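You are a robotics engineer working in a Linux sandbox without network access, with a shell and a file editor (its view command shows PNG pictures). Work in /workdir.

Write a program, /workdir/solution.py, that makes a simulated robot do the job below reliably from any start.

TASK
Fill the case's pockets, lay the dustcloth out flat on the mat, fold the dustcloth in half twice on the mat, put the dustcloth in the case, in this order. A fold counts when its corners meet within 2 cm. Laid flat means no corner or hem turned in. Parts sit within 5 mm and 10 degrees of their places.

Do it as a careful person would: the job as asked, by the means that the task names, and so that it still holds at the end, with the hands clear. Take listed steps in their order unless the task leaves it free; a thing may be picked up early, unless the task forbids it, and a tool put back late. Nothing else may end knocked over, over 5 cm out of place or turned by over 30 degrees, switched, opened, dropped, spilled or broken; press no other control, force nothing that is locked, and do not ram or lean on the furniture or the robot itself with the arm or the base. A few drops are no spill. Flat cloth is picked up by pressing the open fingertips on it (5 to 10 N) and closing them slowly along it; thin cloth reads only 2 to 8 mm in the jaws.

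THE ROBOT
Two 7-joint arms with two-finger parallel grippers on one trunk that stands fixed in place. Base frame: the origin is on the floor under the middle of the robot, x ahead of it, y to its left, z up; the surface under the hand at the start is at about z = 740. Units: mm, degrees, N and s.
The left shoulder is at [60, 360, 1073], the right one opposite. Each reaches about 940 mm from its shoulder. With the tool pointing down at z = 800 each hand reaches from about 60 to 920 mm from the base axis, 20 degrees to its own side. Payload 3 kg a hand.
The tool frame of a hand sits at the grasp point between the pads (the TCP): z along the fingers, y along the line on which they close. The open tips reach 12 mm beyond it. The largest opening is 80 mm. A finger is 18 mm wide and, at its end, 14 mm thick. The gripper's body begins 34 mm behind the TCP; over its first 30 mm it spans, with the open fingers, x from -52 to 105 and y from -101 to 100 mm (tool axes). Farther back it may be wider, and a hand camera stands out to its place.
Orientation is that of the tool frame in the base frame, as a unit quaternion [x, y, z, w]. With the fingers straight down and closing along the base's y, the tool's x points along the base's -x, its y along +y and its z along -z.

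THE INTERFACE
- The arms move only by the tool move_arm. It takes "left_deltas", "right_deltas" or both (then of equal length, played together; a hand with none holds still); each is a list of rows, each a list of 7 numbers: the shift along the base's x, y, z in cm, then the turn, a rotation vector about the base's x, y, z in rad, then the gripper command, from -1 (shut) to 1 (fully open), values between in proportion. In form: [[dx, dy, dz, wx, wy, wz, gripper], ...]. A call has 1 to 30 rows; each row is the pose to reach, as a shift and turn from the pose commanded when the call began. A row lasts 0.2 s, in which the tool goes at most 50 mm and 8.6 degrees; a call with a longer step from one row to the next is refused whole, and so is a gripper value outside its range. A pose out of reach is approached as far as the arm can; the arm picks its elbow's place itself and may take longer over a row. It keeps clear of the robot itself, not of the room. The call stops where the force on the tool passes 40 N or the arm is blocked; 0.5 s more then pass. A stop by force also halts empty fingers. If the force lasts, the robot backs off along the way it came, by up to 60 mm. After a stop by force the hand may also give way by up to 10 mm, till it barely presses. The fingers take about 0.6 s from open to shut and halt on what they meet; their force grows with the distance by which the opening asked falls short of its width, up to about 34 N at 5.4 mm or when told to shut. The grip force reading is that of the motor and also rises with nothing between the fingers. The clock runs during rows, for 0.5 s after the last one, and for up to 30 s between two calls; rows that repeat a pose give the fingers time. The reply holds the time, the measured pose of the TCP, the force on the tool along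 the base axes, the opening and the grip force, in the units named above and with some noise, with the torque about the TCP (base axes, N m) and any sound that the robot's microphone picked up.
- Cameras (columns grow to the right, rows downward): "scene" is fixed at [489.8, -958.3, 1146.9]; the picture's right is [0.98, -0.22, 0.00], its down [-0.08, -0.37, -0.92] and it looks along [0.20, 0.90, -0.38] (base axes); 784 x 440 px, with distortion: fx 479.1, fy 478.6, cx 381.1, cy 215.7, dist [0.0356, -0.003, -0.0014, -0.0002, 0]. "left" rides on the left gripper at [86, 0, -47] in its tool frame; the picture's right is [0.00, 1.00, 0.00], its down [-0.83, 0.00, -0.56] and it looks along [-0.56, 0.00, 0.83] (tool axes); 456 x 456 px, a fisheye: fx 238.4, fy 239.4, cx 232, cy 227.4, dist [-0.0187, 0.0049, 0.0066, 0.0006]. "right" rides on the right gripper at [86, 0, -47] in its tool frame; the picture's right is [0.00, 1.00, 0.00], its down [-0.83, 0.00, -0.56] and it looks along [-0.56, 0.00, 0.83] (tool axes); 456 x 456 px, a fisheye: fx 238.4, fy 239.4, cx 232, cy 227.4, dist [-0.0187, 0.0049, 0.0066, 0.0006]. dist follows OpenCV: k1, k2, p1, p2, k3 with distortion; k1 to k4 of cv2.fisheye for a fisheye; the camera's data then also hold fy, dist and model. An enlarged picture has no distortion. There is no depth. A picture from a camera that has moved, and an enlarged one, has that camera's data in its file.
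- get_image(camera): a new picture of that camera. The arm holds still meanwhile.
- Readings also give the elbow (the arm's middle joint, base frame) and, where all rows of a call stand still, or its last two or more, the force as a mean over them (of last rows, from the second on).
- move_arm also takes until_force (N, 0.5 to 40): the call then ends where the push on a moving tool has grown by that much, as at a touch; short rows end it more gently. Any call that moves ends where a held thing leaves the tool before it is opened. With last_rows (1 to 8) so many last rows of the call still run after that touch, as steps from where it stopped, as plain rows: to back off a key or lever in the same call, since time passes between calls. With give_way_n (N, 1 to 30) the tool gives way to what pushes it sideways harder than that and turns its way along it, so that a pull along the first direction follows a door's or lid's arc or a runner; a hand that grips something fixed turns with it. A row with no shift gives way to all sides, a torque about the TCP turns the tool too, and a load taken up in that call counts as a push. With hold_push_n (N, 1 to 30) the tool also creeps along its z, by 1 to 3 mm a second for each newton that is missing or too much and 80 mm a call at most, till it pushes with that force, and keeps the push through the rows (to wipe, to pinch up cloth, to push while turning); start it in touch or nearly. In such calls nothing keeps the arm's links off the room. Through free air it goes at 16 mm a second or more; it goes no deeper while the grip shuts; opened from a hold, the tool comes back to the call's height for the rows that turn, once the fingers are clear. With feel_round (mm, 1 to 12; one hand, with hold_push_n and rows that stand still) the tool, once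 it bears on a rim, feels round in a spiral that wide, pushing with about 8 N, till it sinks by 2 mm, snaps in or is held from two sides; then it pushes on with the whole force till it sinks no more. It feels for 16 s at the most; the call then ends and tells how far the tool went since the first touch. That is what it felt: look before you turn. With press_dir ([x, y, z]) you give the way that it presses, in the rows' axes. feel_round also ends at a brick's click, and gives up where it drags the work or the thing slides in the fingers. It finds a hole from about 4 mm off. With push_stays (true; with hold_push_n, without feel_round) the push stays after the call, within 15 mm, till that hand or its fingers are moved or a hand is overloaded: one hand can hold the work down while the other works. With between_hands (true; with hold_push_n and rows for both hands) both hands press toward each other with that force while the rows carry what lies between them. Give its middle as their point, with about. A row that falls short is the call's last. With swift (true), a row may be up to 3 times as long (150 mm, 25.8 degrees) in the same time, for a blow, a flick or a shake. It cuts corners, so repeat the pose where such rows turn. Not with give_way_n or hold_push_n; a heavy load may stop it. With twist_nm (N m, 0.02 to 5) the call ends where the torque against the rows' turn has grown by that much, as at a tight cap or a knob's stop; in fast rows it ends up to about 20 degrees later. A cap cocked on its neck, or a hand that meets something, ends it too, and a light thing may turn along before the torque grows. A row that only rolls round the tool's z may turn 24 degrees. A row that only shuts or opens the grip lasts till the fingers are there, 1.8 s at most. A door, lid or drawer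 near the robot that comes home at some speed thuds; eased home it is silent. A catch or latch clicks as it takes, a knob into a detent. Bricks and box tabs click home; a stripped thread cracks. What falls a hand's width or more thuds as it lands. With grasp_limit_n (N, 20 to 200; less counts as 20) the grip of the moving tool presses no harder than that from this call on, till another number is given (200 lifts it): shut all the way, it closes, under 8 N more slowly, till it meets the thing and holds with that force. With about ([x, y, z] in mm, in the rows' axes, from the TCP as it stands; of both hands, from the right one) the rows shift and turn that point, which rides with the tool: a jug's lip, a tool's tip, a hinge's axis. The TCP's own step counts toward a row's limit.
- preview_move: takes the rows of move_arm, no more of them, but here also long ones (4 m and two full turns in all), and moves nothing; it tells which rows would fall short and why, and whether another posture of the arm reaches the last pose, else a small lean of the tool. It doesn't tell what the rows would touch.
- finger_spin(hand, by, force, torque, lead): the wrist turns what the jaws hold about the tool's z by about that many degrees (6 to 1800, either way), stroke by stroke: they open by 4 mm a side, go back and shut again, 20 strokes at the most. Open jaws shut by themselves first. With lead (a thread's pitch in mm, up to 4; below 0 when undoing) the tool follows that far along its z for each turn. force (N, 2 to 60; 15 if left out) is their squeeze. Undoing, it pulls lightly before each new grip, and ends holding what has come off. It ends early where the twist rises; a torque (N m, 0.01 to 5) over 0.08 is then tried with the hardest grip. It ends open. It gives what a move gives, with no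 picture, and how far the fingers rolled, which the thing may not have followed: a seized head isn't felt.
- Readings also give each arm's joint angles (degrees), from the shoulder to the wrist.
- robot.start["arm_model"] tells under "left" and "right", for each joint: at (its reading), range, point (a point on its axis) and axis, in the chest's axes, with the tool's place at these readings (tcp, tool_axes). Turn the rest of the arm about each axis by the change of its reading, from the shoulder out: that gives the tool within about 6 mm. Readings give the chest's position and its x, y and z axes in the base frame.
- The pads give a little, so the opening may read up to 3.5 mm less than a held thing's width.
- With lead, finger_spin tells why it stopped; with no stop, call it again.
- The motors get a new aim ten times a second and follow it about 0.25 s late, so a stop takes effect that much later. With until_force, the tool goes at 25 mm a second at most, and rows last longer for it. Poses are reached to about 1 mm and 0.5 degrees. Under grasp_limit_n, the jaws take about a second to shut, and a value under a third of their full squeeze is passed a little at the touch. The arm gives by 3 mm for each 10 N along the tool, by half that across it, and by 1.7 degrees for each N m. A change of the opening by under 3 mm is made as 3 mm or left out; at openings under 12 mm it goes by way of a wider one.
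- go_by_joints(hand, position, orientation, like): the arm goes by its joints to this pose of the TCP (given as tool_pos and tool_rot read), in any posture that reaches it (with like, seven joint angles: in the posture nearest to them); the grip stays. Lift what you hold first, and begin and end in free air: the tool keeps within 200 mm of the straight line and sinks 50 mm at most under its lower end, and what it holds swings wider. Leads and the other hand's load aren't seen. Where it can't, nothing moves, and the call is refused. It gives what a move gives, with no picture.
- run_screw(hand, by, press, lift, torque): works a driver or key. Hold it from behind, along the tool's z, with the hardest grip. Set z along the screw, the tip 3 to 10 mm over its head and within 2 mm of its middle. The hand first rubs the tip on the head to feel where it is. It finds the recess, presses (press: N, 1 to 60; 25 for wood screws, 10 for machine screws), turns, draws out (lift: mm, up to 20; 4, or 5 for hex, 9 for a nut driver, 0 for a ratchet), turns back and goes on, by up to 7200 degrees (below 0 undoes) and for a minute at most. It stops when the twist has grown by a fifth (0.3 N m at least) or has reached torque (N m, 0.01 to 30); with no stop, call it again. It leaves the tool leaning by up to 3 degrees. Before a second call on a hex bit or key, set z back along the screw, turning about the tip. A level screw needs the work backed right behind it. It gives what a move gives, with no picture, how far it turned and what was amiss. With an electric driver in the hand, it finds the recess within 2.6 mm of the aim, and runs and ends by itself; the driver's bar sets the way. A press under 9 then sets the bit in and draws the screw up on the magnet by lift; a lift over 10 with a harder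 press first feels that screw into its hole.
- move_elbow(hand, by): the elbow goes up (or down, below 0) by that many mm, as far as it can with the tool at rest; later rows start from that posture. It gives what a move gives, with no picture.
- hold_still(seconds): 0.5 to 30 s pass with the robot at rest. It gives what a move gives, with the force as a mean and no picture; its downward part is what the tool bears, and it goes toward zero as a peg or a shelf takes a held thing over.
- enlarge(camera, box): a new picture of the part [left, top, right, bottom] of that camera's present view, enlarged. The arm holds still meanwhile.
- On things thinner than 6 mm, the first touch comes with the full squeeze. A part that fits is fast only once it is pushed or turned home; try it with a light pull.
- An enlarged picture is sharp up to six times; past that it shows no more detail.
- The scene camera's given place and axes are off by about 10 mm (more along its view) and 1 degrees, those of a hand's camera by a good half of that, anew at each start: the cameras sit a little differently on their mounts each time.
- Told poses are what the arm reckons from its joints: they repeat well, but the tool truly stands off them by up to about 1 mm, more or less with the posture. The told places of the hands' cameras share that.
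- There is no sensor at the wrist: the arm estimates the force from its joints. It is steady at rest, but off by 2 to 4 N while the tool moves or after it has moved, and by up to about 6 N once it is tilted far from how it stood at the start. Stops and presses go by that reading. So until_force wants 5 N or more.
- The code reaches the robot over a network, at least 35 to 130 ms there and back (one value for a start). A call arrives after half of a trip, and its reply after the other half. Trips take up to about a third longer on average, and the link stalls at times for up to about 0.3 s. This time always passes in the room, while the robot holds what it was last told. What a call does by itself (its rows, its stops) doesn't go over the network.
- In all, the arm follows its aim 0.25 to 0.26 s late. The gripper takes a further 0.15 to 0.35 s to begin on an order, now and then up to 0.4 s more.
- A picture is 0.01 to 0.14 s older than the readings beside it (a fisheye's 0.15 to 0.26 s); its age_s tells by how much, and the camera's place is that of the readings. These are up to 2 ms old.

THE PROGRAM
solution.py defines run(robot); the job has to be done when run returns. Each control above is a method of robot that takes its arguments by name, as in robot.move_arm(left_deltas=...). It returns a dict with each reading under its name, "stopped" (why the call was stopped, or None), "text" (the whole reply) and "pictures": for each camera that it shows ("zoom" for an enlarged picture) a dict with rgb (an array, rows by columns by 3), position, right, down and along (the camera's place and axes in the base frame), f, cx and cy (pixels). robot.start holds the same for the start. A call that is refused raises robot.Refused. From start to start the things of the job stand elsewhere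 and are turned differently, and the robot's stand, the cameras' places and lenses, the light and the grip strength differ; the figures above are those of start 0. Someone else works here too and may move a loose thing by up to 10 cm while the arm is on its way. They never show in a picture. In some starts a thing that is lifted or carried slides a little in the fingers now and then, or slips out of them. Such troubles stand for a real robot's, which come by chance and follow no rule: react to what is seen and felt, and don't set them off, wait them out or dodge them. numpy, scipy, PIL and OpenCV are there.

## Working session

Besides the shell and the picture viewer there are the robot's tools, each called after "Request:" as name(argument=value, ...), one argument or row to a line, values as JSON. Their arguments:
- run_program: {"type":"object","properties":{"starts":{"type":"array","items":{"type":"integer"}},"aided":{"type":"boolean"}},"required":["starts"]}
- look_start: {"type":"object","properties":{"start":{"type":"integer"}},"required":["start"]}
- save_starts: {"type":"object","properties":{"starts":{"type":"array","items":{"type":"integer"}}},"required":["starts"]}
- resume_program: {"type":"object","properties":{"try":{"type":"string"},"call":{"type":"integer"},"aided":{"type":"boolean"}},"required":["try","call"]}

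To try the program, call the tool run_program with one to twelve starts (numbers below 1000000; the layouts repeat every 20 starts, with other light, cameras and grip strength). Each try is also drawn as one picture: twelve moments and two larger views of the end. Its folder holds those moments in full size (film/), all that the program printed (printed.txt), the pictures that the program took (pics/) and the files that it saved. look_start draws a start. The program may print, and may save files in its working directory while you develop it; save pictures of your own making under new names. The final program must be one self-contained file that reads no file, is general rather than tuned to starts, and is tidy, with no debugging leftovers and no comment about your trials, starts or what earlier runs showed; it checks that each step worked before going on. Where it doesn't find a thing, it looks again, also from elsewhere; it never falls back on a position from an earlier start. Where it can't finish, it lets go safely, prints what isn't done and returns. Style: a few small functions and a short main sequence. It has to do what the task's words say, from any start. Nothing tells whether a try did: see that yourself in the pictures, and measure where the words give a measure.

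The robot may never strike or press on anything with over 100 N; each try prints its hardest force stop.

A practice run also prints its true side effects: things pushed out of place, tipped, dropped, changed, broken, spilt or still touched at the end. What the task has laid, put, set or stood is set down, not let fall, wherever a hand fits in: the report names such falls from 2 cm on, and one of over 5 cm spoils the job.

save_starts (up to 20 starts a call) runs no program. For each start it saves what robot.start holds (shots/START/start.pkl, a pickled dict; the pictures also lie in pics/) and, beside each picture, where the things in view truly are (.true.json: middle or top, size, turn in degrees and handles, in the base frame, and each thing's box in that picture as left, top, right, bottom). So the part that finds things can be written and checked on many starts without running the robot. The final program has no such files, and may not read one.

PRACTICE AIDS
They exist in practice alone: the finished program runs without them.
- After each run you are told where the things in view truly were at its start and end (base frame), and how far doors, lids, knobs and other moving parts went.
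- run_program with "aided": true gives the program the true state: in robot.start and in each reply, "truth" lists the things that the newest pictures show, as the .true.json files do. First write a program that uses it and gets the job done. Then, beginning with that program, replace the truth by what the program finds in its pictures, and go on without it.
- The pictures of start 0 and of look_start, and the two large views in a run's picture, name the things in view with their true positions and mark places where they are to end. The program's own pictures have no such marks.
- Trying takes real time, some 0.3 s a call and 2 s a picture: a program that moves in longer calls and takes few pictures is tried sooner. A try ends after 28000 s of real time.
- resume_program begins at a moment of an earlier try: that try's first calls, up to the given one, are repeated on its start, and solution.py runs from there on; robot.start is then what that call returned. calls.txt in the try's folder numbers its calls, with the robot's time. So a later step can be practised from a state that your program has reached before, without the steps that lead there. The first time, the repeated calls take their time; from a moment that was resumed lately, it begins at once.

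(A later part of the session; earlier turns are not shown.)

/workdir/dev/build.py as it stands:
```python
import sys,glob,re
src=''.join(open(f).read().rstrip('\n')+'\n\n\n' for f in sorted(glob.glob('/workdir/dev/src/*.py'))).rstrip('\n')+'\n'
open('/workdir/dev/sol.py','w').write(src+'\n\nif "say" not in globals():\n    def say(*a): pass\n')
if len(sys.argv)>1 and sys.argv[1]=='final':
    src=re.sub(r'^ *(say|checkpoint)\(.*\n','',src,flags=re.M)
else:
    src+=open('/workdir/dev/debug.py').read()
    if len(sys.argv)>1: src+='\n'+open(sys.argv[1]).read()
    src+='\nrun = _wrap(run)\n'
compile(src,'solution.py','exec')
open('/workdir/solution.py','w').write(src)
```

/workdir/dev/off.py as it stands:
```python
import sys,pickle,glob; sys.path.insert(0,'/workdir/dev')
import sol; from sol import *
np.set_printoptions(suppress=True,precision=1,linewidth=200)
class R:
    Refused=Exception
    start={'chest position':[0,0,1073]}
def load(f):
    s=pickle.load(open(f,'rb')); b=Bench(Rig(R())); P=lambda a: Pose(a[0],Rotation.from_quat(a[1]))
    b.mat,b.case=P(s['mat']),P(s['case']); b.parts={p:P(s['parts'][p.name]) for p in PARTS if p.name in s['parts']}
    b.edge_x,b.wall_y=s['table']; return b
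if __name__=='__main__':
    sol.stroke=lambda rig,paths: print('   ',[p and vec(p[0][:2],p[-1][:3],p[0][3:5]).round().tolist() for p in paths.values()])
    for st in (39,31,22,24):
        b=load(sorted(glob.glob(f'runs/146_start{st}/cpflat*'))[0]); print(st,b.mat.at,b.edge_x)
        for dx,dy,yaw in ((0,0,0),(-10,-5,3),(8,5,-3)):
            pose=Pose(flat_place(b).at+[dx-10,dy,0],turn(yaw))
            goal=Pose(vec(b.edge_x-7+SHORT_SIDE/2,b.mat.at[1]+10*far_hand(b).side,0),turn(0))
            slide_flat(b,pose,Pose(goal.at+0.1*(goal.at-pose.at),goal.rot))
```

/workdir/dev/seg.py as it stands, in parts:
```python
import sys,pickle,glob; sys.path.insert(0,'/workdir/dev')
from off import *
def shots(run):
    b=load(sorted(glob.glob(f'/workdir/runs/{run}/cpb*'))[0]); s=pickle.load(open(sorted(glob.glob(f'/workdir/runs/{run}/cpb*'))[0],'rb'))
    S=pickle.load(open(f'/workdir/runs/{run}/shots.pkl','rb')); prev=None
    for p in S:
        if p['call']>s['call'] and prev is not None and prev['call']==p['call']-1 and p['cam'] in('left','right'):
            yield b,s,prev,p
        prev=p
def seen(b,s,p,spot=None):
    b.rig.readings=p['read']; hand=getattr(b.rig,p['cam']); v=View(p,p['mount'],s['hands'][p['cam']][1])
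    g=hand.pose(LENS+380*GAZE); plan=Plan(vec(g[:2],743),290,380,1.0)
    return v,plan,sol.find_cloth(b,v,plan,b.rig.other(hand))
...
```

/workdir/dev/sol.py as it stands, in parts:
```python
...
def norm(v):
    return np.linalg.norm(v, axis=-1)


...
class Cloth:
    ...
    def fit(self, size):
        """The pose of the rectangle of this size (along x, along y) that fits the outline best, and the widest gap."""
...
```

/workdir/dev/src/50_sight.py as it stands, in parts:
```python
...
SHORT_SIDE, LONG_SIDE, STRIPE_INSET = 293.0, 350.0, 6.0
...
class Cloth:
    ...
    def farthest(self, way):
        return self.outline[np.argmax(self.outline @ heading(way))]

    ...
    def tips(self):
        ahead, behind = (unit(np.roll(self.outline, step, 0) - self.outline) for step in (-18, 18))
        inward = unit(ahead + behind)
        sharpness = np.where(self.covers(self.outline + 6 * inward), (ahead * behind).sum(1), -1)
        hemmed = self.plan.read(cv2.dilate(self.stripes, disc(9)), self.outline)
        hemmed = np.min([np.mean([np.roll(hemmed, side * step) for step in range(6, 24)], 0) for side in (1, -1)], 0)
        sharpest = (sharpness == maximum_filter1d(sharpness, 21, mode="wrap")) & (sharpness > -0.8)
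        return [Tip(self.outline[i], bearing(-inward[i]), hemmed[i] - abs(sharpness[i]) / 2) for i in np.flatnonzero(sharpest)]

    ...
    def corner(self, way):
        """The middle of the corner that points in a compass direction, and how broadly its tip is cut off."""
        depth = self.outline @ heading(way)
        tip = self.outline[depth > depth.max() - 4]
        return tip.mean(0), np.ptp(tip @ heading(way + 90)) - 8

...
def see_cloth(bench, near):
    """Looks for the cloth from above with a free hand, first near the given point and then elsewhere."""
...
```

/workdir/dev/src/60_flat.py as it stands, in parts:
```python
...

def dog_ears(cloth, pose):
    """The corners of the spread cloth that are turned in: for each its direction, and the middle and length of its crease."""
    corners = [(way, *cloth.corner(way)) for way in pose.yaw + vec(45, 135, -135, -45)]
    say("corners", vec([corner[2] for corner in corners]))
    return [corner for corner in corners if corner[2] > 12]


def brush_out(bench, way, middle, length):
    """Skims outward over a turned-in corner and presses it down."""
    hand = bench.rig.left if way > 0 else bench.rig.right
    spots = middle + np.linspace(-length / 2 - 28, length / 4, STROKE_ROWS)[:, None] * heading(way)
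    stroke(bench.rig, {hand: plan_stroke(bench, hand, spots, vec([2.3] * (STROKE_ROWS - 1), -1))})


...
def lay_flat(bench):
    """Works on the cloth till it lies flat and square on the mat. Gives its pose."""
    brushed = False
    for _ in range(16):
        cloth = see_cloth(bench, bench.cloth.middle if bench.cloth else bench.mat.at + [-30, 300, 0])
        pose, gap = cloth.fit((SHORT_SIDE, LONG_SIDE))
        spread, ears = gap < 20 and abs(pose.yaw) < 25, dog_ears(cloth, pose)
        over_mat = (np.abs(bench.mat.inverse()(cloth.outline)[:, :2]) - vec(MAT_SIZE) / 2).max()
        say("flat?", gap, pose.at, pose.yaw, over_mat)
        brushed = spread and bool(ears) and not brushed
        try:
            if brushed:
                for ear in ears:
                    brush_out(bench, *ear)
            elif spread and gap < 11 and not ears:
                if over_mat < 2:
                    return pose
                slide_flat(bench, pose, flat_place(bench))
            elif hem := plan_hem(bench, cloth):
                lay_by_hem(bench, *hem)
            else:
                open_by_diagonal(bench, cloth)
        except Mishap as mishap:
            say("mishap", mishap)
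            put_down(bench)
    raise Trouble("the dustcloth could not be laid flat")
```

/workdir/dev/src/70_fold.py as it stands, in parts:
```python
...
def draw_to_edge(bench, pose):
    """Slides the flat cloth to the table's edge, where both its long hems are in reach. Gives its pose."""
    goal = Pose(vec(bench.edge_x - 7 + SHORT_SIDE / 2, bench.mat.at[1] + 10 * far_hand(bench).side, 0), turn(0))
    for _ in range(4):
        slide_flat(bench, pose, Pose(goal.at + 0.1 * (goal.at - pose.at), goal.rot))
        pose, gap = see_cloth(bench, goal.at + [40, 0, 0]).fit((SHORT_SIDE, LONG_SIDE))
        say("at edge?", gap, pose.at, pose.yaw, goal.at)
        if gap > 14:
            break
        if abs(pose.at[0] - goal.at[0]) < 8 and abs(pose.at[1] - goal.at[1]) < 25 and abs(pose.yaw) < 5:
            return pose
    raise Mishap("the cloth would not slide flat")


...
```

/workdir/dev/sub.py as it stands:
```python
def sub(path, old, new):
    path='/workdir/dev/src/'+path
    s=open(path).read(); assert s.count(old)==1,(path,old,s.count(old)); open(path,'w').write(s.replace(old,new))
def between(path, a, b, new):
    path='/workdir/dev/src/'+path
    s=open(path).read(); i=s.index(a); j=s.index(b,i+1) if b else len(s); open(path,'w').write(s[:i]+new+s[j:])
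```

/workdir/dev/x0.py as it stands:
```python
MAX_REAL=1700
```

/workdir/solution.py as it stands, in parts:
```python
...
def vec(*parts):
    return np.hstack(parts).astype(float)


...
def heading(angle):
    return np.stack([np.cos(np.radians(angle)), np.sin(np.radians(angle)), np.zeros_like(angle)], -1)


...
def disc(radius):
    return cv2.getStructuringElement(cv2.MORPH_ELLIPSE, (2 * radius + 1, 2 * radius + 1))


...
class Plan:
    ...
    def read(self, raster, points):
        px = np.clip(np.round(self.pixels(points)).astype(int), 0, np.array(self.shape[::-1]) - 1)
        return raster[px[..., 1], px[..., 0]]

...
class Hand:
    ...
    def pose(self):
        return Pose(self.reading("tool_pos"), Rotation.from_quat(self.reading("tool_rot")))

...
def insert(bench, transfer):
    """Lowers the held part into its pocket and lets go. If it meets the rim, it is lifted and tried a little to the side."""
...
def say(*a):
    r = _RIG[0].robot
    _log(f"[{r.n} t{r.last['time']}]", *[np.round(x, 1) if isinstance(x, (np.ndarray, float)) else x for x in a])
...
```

```bash
cd /workdir && cat dev/src/40_parts.py
```

```text
# ---------------------------------------------------------------- planning the parts' moves

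@dataclass
class Transfer:
    """How a hand takes a part and where it lets go: held is the part's pose in the tool frame, play the open jaws' room."""
    part: Part
    hand: Hand
    held: Pose
    play: float
    target: Pose = None
    fills: bool = False

    @cached_property
    def width(self):
        return np.ptp(self.held(self.part.body)[:, 1])

    @property
    def holds(self):
        return self.hand.opening == 0 and self.width - 8 < self.hand.reading("width") < self.width + 3

    def opening(self, play):
        return min(self.width + play, FULL_OPENING)

    def waypoint(self, pose, rise=0.0):
        tool = pose * self.held.inverse()
        return self.hand.waypoint(tool.at + rise * UP, attitude_of(tool.rot))


def grips(part, pose, anywhere):
    """The tool poses from which the part can be gripped where it stands or lies: at its usual place, or else anywhere."""
    if is_upright(pose):
        at = pose((part.grip_height + 2 * anywhere) * UP)
        return [Pose(at + shift * heading(pose.yaw + way), tool_turn((pose.yaw + way, lean, 0)))
                for lean in (20, 30, 10, 0, 40) + (-15, -30) * anywhere for way in range(0, 360, 15 if part.is_round else 90)
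                for shift in ((0, 24, -24) if anywhere and part is BOX and way % 180 else (0,))]
    ends = np.ptp(part.shape[:, 2]) * vec(0.15, 0.5, 0.85) + part.shape[:, 2].min()
    spots = pose(np.outer(vec(part.grip_height, ends if anywhere else []), UP))
    spots[:, 2] = np.maximum(spots[:, 2] + 3, pose(part.body)[:, 2].min() + 20)
    return [Pose(at + abs(roll) / 4 * UP, tool_turn((bearing(pose.rot.apply(-UP)) + way, lean, roll))) for at in spots
            for lean in (50, 35, 20, 0, -20) for way in (0, 180) for roll in ((0, 15, -15, 28, -28) if lean < 50 else (0,))]


def seat_depth(part):
    return 35 if part is DRIVER else POCKET_DEPTH


def seat(bench, part, yaw=0):
    return bench.pocket(part) * Pose(-seat_depth(part) * UP, turn(yaw))


def plan_transfer(bench, hand, part, pose, targets, may_drop=0.0):
    """The handiest way to take the part to one of the target poses without touching anything else, or None."""
    def strain(tool):
        facing, lean, roll = attitude_of(tool.rot)
        return abs(wrap(facing - bearing(tool.at - hand.shoulder) - 15 * hand.side)) / 3 + abs(lean - 20) + 5 * abs(roll)

    def possible(tool, opening, slack):
        return (hand.reaches(tool.at, attitude_of(tool.rot), stretch)
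                and bench.overlap(heights, tool(hand_points(opening))) <= slack)

    for margin, slack, stretch, play in (15, 0, 0, 22), (15, may_drop, 0, 22), (6, may_drop, 10, 22), (3, may_drop, 14, 9):
        heights = bench.heights(margin, without=part)
        for grip in sorted(grips(part, pose, margin < 6 and not may_drop), key=strain):
            transfer = Transfer(part, hand, grip.inverse() * pose, play)
            if possible(grip, transfer.opening(play), 0):
                for transfer.target in sorted(targets, key=lambda target: strain(target * transfer.held.inverse())):
                    if possible(transfer.target * transfer.held.inverse(), transfer.opening(12), slack):
                        return transfer
    return None


def plan_filling(bench, part, pose=None):
    step = 5 if part is DRIVER else 15 if part.is_round else 180
    transfer = plan_transfer(bench, bench.rig.right, part, pose or bench.parts[part],
                             [seat(bench, part, yaw) for yaw in range(0, 360, step)], 8)
    if transfer:
        transfer.fills = True
    return transfer


def resting(part, rot, spot):
    body = rot.apply(part.body)
    return Pose(spot - vec(body.mean(0)[:2], body[:, 2].min()), rot)


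def plan_shift(bench, part):
    """A move of the part to an open spot on the mat: if possible so that it can go to its pocket from there, or else
    so that it lies better to hand."""
    def crowding(spot):
        nearest = min([norm(other.at - spot) for other in bench.parts.values() if other is not pose], default=140)
        return norm(spot - bench.mat([-50, -60, 0])) + 4 * max(140 - nearest, 0)

    pose, heights = bench.parts[part], bench.heights(24, without=part)
    turned = [] if is_upright(pose) else [turn(way - bearing(pose.rot.apply(-UP))) * pose.rot for way in (-45, -20, -70, -110)]
    upright = [turn(yaw) for yaw in range(0, 360, 15) if part.is_round or abs(wrap(yaw, 180)) < 35]
    for rots in [turned] if part is DRIVER else [upright, turned]:
        for spot in sorted(bench.mat(lattice(range(-120, 61, 30), range(-160, 150, 30), [0])), key=crowding)[:12]:
            targets = [resting(part, rot, spot) for rot in rots]
            targets = [target for target in targets if bench.overlap(heights, target(part.body)) < 2]
            for hand in bench.rig.hands[::-1] if targets else ():
                transfer = plan_transfer(bench, hand, part, pose, targets)
                if transfer:
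                    return transfer
    return None


def plan_move(bench, found):
    """The next move: into a pocket, or else to a better place. The wax stick waits, as it would be in the box's way."""
    due = [part for part in found if part is not WAX or BOX not in found]
    handy = [part for part in due if bench.floor(bench.parts[part].at) < bench.foam_z]
    for part in handy:
        if transfer := plan_filling(bench, part):
            return transfer
    for part in sorted(found, key=lambda part: (bench.shifts.count(part), part in handy)):
        if bench.shifts.count(part) < (4 if part in due else 1) and (transfer := plan_shift(bench, part)):
            return transfer
    return None


# ---------------------------------------------------------------- filling the pockets

PROBES = np.vstack([0 * UP, 1.7 * heading(vec(90, -90, 0, 180)), 3 * heading(np.arange(45, 360, 45)), 4.8 * heading(np.arange(0, 360, 45))])


def over(hand, point, attitude):
    """The waypoint that has the camera straight above a point."""
    attitude = attitude[0], max(attitude[1], 10), 0
    return hand.waypoint(point + 150 * UP - tool_turn(attitude).apply(LENS), attitude)


def surroundings(points, margin=14):
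    return np.vstack([points + margin * way for way in COMPASS[::9]])


def locate_parts(bench, parts):
    """Looks for the parts on the mat, and from further places, the case among them, as long as any is missing."""
    missing, hand = list(parts), bench.rig.right
    spots = [bench.mat([-40, 0, 0]), bench.mat([-110, 130, 0]), bench.case([30, 40, 40]),
             *bench.mat([[-110, -130, 0], [60, 130, 0], [60, -130, 0]]), bench.case([0, -140, 0])]
    for spot in spots:
        view = survey(bench, hand, spot)
        for part in list(missing):
            pose = find_part(view, part, bench.floor)
            if pose and view.clear(pose(part.body)).all():
                bench.parts[part] = pose
                missing.remove(part)
        if not missing:
            break
    for part in missing:
        bench.parts.pop(part, None)


def locate_case(bench, attitude=(-10, 12, 0), load=NO_LOAD, without=None):
    hand = bench.rig.right
    bench.travel(hand, hand.gazing(bench.case.at + [60, 0, 0], 380, attitude), load, without)
    bench.place_case(find_case(hand.look()) or bench.case)


def locate_pocket(bench, part, attitude, load=NO_LOAD):
    """Looks straight down into the part's pocket and puts the case's known place right by it."""
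    hand, without = bench.rig.right, part if len(load) else None
    for _ in range(3):
        expected = bench.pocket(part)
        bench.travel(hand, over(hand, expected.at, attitude), load, without)
        pocket = find_pocket(hand.look(surroundings(expected(part.pocket), 20)), part, expected)
        if pocket:
            bench.place_case(pocket * Pose(-vec(part.pocket_at, CASE_SIZE[2]), turn(0)))
            if norm(pocket.at - expected.at) < 8:
                return
        else:
            locate_case(bench, attitude, load, without)
    raise Mishap(f"the pocket for the {part.name} was not found")


def is_seated(bench, part):
    """Looks whether the part is in its pocket, and if it seems not to be, whether the case has moved."""
    hand = bench.rig.right
    for again in False, True:
        if again:
            locate_case(bench)
        place = seat(bench, part)
        bench.travel(hand, over(hand, bench.pocket(part).at + 20 * UP, (-10, 25)))
        pose = find_part(hand.look(surroundings(place(part.body))), part, lambda _, z=place.at[2]: z, place.at, seated=True)
        say("seated?", part.name, pose and pose.at - place.at, truth(part.name) and (truth(part.name)["centre"], truth(part.name)["tilt"]))
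        if pose and norm(pose.at - place.at) < 4.5:
            bench.parts[part] = pose
            return True
    return False


def look_closely(bench, transfer):
    """Finds the part from straight above. Gives the transfer as planned anew for that pose."""
    part, hand = transfer.part, transfer.hand
    attitude = transfer.waypoint(bench.parts[part])[3:6]
    for _ in range(2):
        pose = bench.parts[part]
        middle = pose(part.shape.mean(0))
        bench.travel(hand, over(hand, middle, attitude))
        bench.parts[part] = seen = find_part(hand.look(surroundings(pose(part.body))), part, bench.floor, middle) or pose
        if seen is not pose and norm((seen(part.shape.mean(0)) - middle)[:2]) < 14:
            anew = transfer.fills and plan_filling(bench, part) or plan_shift(bench, part)
            if anew and anew.hand is hand:
                return anew
            break
    raise Mishap(f"the {part.name} is not where it seemed")


def take(bench, transfer):
    hand, part, pose = transfer.hand, transfer.part, bench.parts[transfer.part]
    grip = transfer.waypoint(pose)
    say("take", part.name, pose.at, truth(part.name) and truth(part.name)["centre"], grip)
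    bench.travel(hand, vec(grip[:6], transfer.opening(transfer.play)))
    if not (hand.go(grip[:3], grip[3:6], until_force=12) and hand.go(grip[:3], grip[3:6])):
        raise Mishap(f"the fingers met something at the {part.name}")
    bench.rig.play({hand: [hand.toward(opening=0)] * 3})
    transfer.held = hand.pose.inverse() * pose
    transfer.held.at[1] -= transfer.held(part.shape.mean(0))[1]
    say("gripped", hand.reading("width"), transfer.width, hand.pose.at - grip[:3], hand.reading("contact_force"))
    if not transfer.holds:
        raise Slip(f"the {part.name} is not in the hand")


def let_go(hand, opening):
    hand.rig.move({hand: [hand.toward(opening=opening)] * 3 + [hand.toward(hand.pose.at + 45 * UP, opening=opening)]}, speed=20)


def set_down(bench, transfer, target):
    hand, part, goal = transfer.hand, transfer.part, transfer.waypoint(target, -1)
    bench.travel(hand, goal, transfer.held(part.body), without=part)
    hand.go(goal[:3], goal[3:6], until_force=6)
    let_go(hand, transfer.opening(12))
    bench.parts[part] = target


def insert(bench, transfer):
    """Lowers the held part into its pocket and lets go. If it meets the rim, it is lifted and tried a little to the side."""
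    hand, part = transfer.hand, transfer.part
    yaw, load = transfer.target.yaw - bench.case.yaw, transfer.held(part.body)
    if part is not DRIVER:
        locate_pocket(bench, part, transfer.waypoint(transfer.target)[3:6], load)
    place = seat(bench, part, yaw)
    above, goal = transfer.waypoint(place, seat_depth(part) + 5), transfer.waypoint(place)
    hull = (place * transfer.held.inverse())(hand_points(transfer.opening(12)))
    goal[2] += np.clip(bench.overlap(bench.heights(6, part), hull), 0, 8)
    bench.travel(hand, raised(above, 18), load, without=part)
    if not hand.go(above[:3], above[3:6], until_force=10):
        raise Mishap(f"the {part.name} met something over its pocket")
    for offset in turn(goal[3]).apply(PROBES):
        bench.rig.move({hand: [hand.toward(vec(hand.pose.at[:2], above[2])), hand.toward(above[:3] + offset, above[3:6])]})
        if not transfer.holds:
            raise Slip(f"the {part.name} is not in the hand")
        hand.go(goal[:3] + offset, goal[3:6], until_force=8)
        say("insert", part.name, "depth", bench.foam_z - (hand.pose * transfer.held).at[2], offset, hand.pose.at - goal[:3], hand.reading("contact_force"), goal)
        if bench.foam_z - (hand.pose * transfer.held).at[2] > 4:
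            let_go(hand, transfer.opening(12))
            bench.parts[part] = place
            return
    raise Mishap(f"the {part.name} would not go in")


def free_hand(bench, transfer):
    """After a mishap: stands a part that is still held back where it was, and lifts the open hand."""
    hand = transfer.hand
    with suppress(Mishap):
        if transfer.holds:
            set_down(bench, transfer, bench.parts[transfer.part])
            return
    with suppress(Mishap):
        let_go(hand, max(hand.opening, transfer.opening(transfer.play)))


def move_part(bench, transfer):
    """Carries a transfer out; whether the part has come to rest in its pocket remains to be seen."""
    rig, part = bench.rig, transfer.part
    say("plan", part.name, transfer.fills, transfer.hand.name, transfer.waypoint(bench.parts[part]), transfer.waypoint(transfer.target))
    try:
        if transfer.fills and part is DRIVER:
            locate_pocket(bench, part, (-10, 25))
        if transfer.hand is rig.left:
            bench.travel(rig.right, parking(rig.right))
        transfer = look_closely(bench, transfer)
        take(bench, transfer)
        if transfer.fills:
            insert(bench, transfer)
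        else:
            bench.shifts.append(part)
            set_down(bench, transfer, transfer.target)
    except Mishap as mishap:
        say("mishap", mishap)
        free_hand(bench, transfer)
    if transfer.hand is rig.left:
        bench.travel(rig.left, parking(rig.left))


def nudge(bench, part):
    """Sets the shut fingertips on a part that cannot be gripped, and drags it toward the middle of the mat or of the bay."""
    hand, pose, heights = bench.rig.right, bench.parts[part], bench.heights(4, without=part)
    top = vec(pose(part.shape).mean(0)[:2], pose(part.body)[:, 2].max())
    goal = bench.case(BAY_MIDDLE) if bench.floor(top) > bench.mat.at[2] else bench.mat([-50, 0, 0])
    for lean, facing, swerve in product((0, 12, 25, -15), (0, -45, 45, -90, -135, 180), (0, 45, -45)):
        way = 40 * heading(bearing(goal - top) + swerve)
        path = [standing(hand, top + share * way, (facing, lean, 0), 0) for share in (0, 0.5, 1)]
        if all(hand.reaches(w[:3], w[3:6], 14) and bench.overlap(heights, hull_at(w)) <= 0 for w in path):
            say("nudge", part.name, top, way, facing, lean)
            bench.travel(hand, raised(path[0], 10))
            hand.go(path[0][:3] - 5 * UP, until_force=6)
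            bench.rig.move({hand: [hand.toward(hand.pose.at + way + z * UP) for z in (-1.5, 30)]}, speed=6)
            return


def fill_pockets(bench):
    def by_pocket(part):
        return part in bench.parts and norm((bench.parts[part].at - bench.pocket(part).at)[:2]) < 12

    bench.travel(bench.rig.left, parking(bench.rig.left))
    loose = list(PARTS)
    for _ in range(32):
        with suppress(Mishap):
            loose = [part for part in loose if not (by_pocket(part) and is_seated(bench, part))]
            if not loose:
                return
            locate_parts(bench, loose)
            loose = [part for part in loose if not (by_pocket(part) and is_seated(bench, part))]
            found = [part for part in loose if part in bench.parts]
            if transfer := plan_move(bench, found):
                move_part(bench, transfer)
            elif found:
                nudge(bench, min(found, key=bench.shifts.count))
    raise Trouble("not in its pocket: " + ", ".join(part.name for part in loose))
```

```bash
cd /workdir && cat > /tmp/e.py <<'EOF'
import sys; sys.path.insert(0,'/workdir/dev')
from sub import *
sub('50_sight.py','''    @cached_property
    def tips(self):''','''    @cached_property
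    def hemmed(self):
        """For each point of the outline, how clearly the stripe shows beside it."""
        return self.plan.read(cv2.dilate(self.stripes, disc(9)), self.outline)

    @property
    def hems_show(self):
        return maximum_filter1d(self.hemmed, 6, mode="wrap").min() > 0.35

    @cached_property
    def tips(self):''')
sub('50_sight.py','''        hemmed = self.plan.read(cv2.dilate(self.stripes, disc(9)), self.outline)
        hemmed = np.min([np.mean([np.roll(hemmed, side * step) for step in range(6, 24)], 0) for side in (1, -1)], 0)
''','''        hemmed = np.min([np.mean([np.roll(self.hemmed, side * step) for step in range(6, 24)], 0) for side in (1, -1)], 0)
''')
between('60_flat.py','def dog_ears(','def brush_out','''def dog_ears(cloth, pose):
    """The corners of the spread cloth that are turned in: for each its direction, and the middle and length of its crease."""
    ears = []
    for way in pose.yaw + vec(45, 135, -135, -45):
        middle, length = cloth.corner(way)
        missing = (SHORT_SIDE + LONG_SIDE) / np.sqrt(8) - (cloth.farthest(way) - pose.at) @ heading(way)
        say("corner", length, missing)
        if length > 12 or missing > 9:
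            ears.append((way, middle, max(length, 2 * missing)))
    return ears


''')
sub('60_flat.py','''    for _ in range(16):
        cloth = see_cloth(bench, bench.cloth.middle''','''    for attempt in range(16):
        cloth = see_cloth(bench, bench.cloth.middle''')
sub('60_flat.py','''say("flat?", gap, pose.at, pose.yaw, over_mat)''','''say("flat?", gap, pose.at, pose.yaw, over_mat, cloth.hems_show)''')
sub('60_flat.py','''elif spread and gap < 11 and not ears:''','''elif spread and gap < (11 if attempt < 6 else 16) and not ears and cloth.hems_show:''')
sub('70_fold.py','''        if gap > 14:
            break''','''        if gap > 18:
            break''')
EOF
python3 /tmp/e.py; cat dev/sub.py; python3 dev/build.py dev/x0.py; grep -n "def dog_ears" -A14 solution.py; cat dev/seg.py | head -40; ls runs | tail -40 | tr '\n' ' '
```

```text
def sub(path, old, new):
    path='/workdir/dev/src/'+path
    s=open(path).read(); assert s.count(old)==1,(path,old,s.count(old)); open(path,'w').write(s.replace(old,new))
def between(path, a, b, new):
    path='/workdir/dev/src/'+path
    s=open(path).read(); i=s.index(a); j=s.index(b,i+1) if b else len(s); open(path,'w').write(s[:i]+new+s[j:])
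1532:def dog_ears(cloth, pose):
1533-    """The corners of the spread cloth that are turned in: for each its direction, and the middle and length of its crease."""
1534-    ears = []
1535-    for way in pose.yaw + vec(45, 135, -135, -45):
1536-        middle, length = cloth.corner(way)
1537-        missing = (SHORT_SIDE + LONG_SIDE) / np.sqrt(8) - (cloth.farthest(way) - pose.at) @ heading(way)
1538-        say("corner", length, missing)
1539-        if length > 12 or missing > 9:
1540-            ears.append((way, middle, max(length, 2 * missing)))
1541-    return ears
1542-
1543-
1544-def brush_out(bench, way, middle, length):
1545-    """Skims outward over a turned-in corner and presses it down."""
1546-    hand = bench.rig.left if way > 0 else bench.rig.right
import sys,pickle,glob; sys.path.insert(0,'/workdir/dev')
from off import *
def shots(run):
    b=load(sorted(glob.glob(f'/workdir/runs/{run}/cpb*'))[0]); s=pickle.load(open(sorted(glob.glob(f'/workdir/runs/{run}/cpb*'))[0],'rb'))
    S=pickle.load(open(f'/workdir/runs/{run}/shots.pkl','rb')); prev=None
    for p in S:
        if p['call']>s['call'] and prev is not None and prev['call']==p['call']-1 and p['cam'] in('left','right'):
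            yield b,s,prev,p
        prev=p
def seen(b,s,p,spot=None):
    b.rig.readings=p['read']; hand=getattr(b.rig,p['cam']); v=View(p,p['mount'],s['hands'][p['cam']][1])
    g=hand.pose(LENS+380*GAZE); plan=Plan(vec(g[:2],743),290,380,1.0)
    return v,plan,sol.find_cloth(b,v,plan,b.rig.other(hand))
def draw(v,c,label,size=400):
    im=v.rgb.copy()
    if c: cv2.polylines(im,[v.pixels(c.outline).round().astype(np.int32)],True,(255,0,0),1)
    im=cv2.resize(im,(size,size)); cv2.putText(im,label,(4,14),0,0.5,(255,0,255),1); return im
def sheet(ims,cols,path='/tmp/a.png'):
    ims=ims+[0*ims[0]]*(-len(ims)%cols)
    cv2.imwrite(path,np.vstack([np.hstack(ims[i:i+cols]) for i in range(0,len(ims),cols)])[...,::-1])
if __name__=='__main__':
    ims=[]; want=set(map(int,sys.argv[2].split(',')))
    for b,s,a,p in shots(sys.argv[1]):
        if p['call'] in want:
            for q in a,p:
                v,plan,c=seen(b,s,q); ims.append(draw(v,c,f"{q['call']} {c and round(c.area/1025)}"))
    sheet(ims,4)
123_start2 123_start5 123_start6 123_start7 123_start8 123_start9 124_start9 125_start9 126_start9 127_start9 128_start9 129_start9 130_start9 131_start9 132_start9 133_start9 134_start9 135_start9 136_start9 137_start9 138_start9 139_start9 140_start9 141_start9 142_start9 143_start9 144_start9 145_start9 146_start20 146_start22 146_start23 146_start24 146_start25 146_start26 146_start31 146_start32 146_start33 146_start34 146_start36 146_start39 
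```

```bash
cd /workdir/dev && cat > hemchk2.py <<'EOF'
from seg import *
for run in sys.argv[1:]:
    if not glob.glob(f'/workdir/runs/{run}/cpb*'): continue
    last=None
    for b,s,a,p in shots(run):
        t=[t for t in p['truth'] or [] if t['name']=='dustcloth']
        if not t or t[0]['lies_open']<0.9: continue
        key=np.array(t[0]['own_corners'])
        if last is not None and np.abs(key-last).max()<3: continue
        last=key
        v,plan,c=seen(b,s,p); pose,gap=c.fit((293,350))
        if gap>20: continue
        print(run,p['call'],t[0]['lies_open'],'gap',round(gap),'hems',round(float(maximum_filter1d(c.hemmed,6,mode='wrap').min()),2),'ears',[(round(e[0]),round(e[2])) for e in dog_ears(c,pose)],'sides',[round(norm(key[i]-key[i-1])) for i in range(4)],'z',(key[:,2]-743).astype(int).tolist(), 'x',round(pose.at[0]))
EOF
timeout 500 python3 hemchk2.py $(cd ../runs; ls -d 146_* 123_*) 2>&1 | cut -c1-170 | head -80
```

```text
123_start1 251 0.99 gap 8 hems 1.0 ears [] sides [294, 349, 295, 351] z [5, 0, 0, 6] x 717
123_start1 260 0.98 gap 5 hems 1.0 ears [] sides [296, 355, 295, 350] z [5, 0, -2, 3] x 673
123_start1 421 0.99 gap 7 hems 1.0 ears [] sides [297, 349, 298, 353] z [3, 0, 0, 1] x 718
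123_start1 430 0.98 gap 5 hems 1.0 ears [] sides [298, 356, 298, 354] z [4, 0, -2, -1] x 673
123_start10 282 1.0 gap 7 hems 1.0 ears [] sides [296, 351, 296, 350] z [0, 0, 0, 0] x 715
123_start10 291 1.0 gap 5 hems 1.0 ears [] sides [297, 353, 296, 353] z [0, 0, -2, -3] x 669
123_start10 389 0.99 gap 7 hems 1.0 ears [] sides [297, 349, 295, 353] z [2, 0, 0, 0] x 716
123_start10 562 1.0 gap 8 hems 1.0 ears [] sides [294, 351, 295, 349] z [3, 3, 6, 0] x 722
123_start11 322 1.0 gap 7 hems 1.0 ears [] sides [294, 348, 293, 353] z [0, 0, 5, 2] x 718
123_start11 331 0.99 gap 6 hems 1.0 ears [] sides [294, 354, 293, 354] z [0, 0, 2, -2] x 671
123_start12 307 1.0 gap 7 hems 1.0 ears [] sides [294, 351, 298, 354] z [1, 2, 0, 0] x 718
123_start12 316 0.99 gap 5 hems 1.0 ears [] sides [295, 351, 298, 355] z [-2, 1, 0, 0] x 672
123_start18 328 1.0 gap 7 hems 1.0 ears [] sides [296, 353, 298, 348] z [0, 1, 1, 0] x 719
123_start18 337 0.98 gap 5 hems 1.0 ears [] sides [294, 351, 298, 349] z [-2, -1, 1, 0] x 669
123_start6 281 0.97 gap 14 hems 1.0 ears [(42, 18)] sides [284, 351, 297, 336] z [3, 0, 3, 8] x 725
123_start6 289 0.97 gap 14 hems 1.0 ears [] sides [290, 351, 297, 342] z [3, 0, 3, 12] x 724
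123_start6 311 0.95 gap 16 hems 1.0 ears [] sides [292, 352, 297, 339] z [4, 0, 2, 11] x 717
123_start6 333 0.96 gap 14 hems 1.0 ears [] sides [290, 352, 297, 341] z [3, 0, 2, 11] x 718
123_start6 377 0.98 gap 11 hems 1.0 ears [] sides [291, 351, 297, 342] z [3, 0, 2, 12] x 717
123_start6 399 0.95 gap 18 hems 1.0 ears [] sides [290, 351, 297, 339] z [2, 0, 3, 13] x 720
123_start6 421 0.95 gap 15 hems 1.0 ears [] sides [291, 351, 296, 340] z [2, 0, 2, 12] x 717
123_start6 443 0.96 gap 15 hems 1.0 ears [] sides [290, 351, 297, 342] z [2, 0, 2, 11] x 716
123_start6 465 0.95 gap 17 hems 1.0 ears [] sides [291, 352, 297, 338] z [2, 0, 2, 11] x 719
123_start6 487 0.97 gap 14 hems 1.0 ears [] sides [290, 351, 297, 343] z [2, 0, 3, 11] x 719
123_start6 532 0.97 gap 15 hems 1.0 ears [] sides [291, 351, 297, 341] z [2, 0, 3, 12] x 716
123_start7 311 1.0 gap 5 hems 1.0 ears [] sides [298, 353, 292, 350] z [0, 0, 0, 0] x 723
123_start7 320 1.0 gap 5 hems 1.0 ears [(136, 15)] sides [297, 354, 292, 349] z [0, 0, -6, -6] x 667
123_start7 440 1.0 gap 7 hems 1.0 ears [(46, 19)] sides [283, 350, 298, 338] z [2, 0, 0, 9] x 713
123_start7 448 1.0 gap 6 hems 1.0 ears [] sides [292, 350, 298, 346] z [2, 0, 0, 16] x 713
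123_start7 462 0.99 gap 6 hems 1.0 ears [] sides [290, 350, 298, 344] z [-1, -2, 0, 16] x 667
123_start7 470 1.0 gap 8 hems 1.0 ears [] sides [290, 351, 298, 340] z [1, 0, 0, 13] x 722
123_start7 480 1.0 gap 5 hems 1.0 ears [] sides [290, 350, 298, 343] z [-1, -2, 0, 13] x 666
123_start8 319 0.99 gap 9 hems 1.0 ears [] sides [294, 354, 297, 345] z [1, 0, 3, 10] x 718
123_start8 328 0.99 gap 10 hems 1.0 ears [] sides [294, 353, 297, 352] z [-1, -3, 6, 10] x 671
123_start9 339 0.99 gap 8 hems 1.0 ears [] sides [297, 350, 296, 354] z [0, 0, 4, 2] x 717
123_start9 348 0.99 gap 7 hems 1.0 ears [(-135, 12)] sides [297, 357, 295, 352] z [0, 0, 1, 0] x 670
146_start20 379 1.0 gap 7 hems 1.0 ears [] sides [294, 353, 299, 353] z [0, 1, 0, 0] x 717
146_start20 399 1.0 gap 6 hems 1.0 ears [] sides [294, 352, 298, 355] z [0, 1, 0, 0] x 717
146_start22 355 0.99 gap 6 hems 1.0 ears [] sides [294, 351, 294, 348] z [0, 5, 4, 0] x 720
146_start22 384 1.0 gap 6 hems 1.0 ears [] sides [295, 354, 294, 349] z [0, 4, 3, 0] x 719
146_start22 429 1.0 gap 5 hems 1.0 ears [] sides [296, 353, 292, 349] z [0, 5, 2, 0] x 719
146_start23 351 0.97 gap 11 hems 1.0 ears [(40, 37)] sides [265, 353, 297, 321] z [3, 0, 0, 3] x 728
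146_start23 357 0.97 gap 10 hems 1.0 ears [(40, 21)] sides [271, 353, 297, 327] z [3, 0, 0, 11] x 727
146_start23 364 0.95 gap 11 hems 1.0 ears [(43, 24)] sides [272, 353, 282, 328] z [6, 0, 0, 11] x 725
146_start24 274 0.99 gap 7 hems 1.0 ears [] sides [298, 348, 290, 354] z [0, 13, 0, 0] x 724
146_start25 263 0.99 gap 10 hems 0.13 ears [] sides [293, 347, 297, 350] z [2, 0, 1, 10] x 714
146_start25 301 1.0 gap 6 hems 1.0 ears [] sides [294, 355, 295, 347] z [2, 0, 3, 9] x 719
146_start26 380 0.98 gap 12 hems 1.0 ears [] sides [296, 346, 294, 352] z [11, 5, 0, 0] x 715
146_start31 301 1.0 gap 7 hems 1.0 ears [] sides [294, 348, 294, 351] z [0, 0, 5, 4] x 715
146_start33 313 0.97 gap 8 hems 1.0 ears [] sides [292, 350, 294, 351] z [4, 3, 7, 9] x 721
146_start34 265 0.97 gap 16 hems 1.0 ears [] sides [295, 351, 296, 348] z [0, 4, 0, 0] x 715
146_start34 285 1.0 gap 6 hems 1.0 ears [] sides [296, 351, 296, 356] z [0, 4, 0, 1] x 719
146_start36 277 0.99 gap 10 hems 1.0 ears [] sides [295, 349, 295, 351] z [1, 0, 3, 4] x 717
146_start39 292 0.99 gap 5 hems 1.0 ears [] sides [298, 352, 297, 352] z [1, 0, 0, 0] x 717
```

```bash
cd /workdir
python3 dev/build.py dev/x0.py; python3 -m pyflakes dev/sol.py 2>&1 | head
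```

```text
python3.13: No module named pyflakes
```

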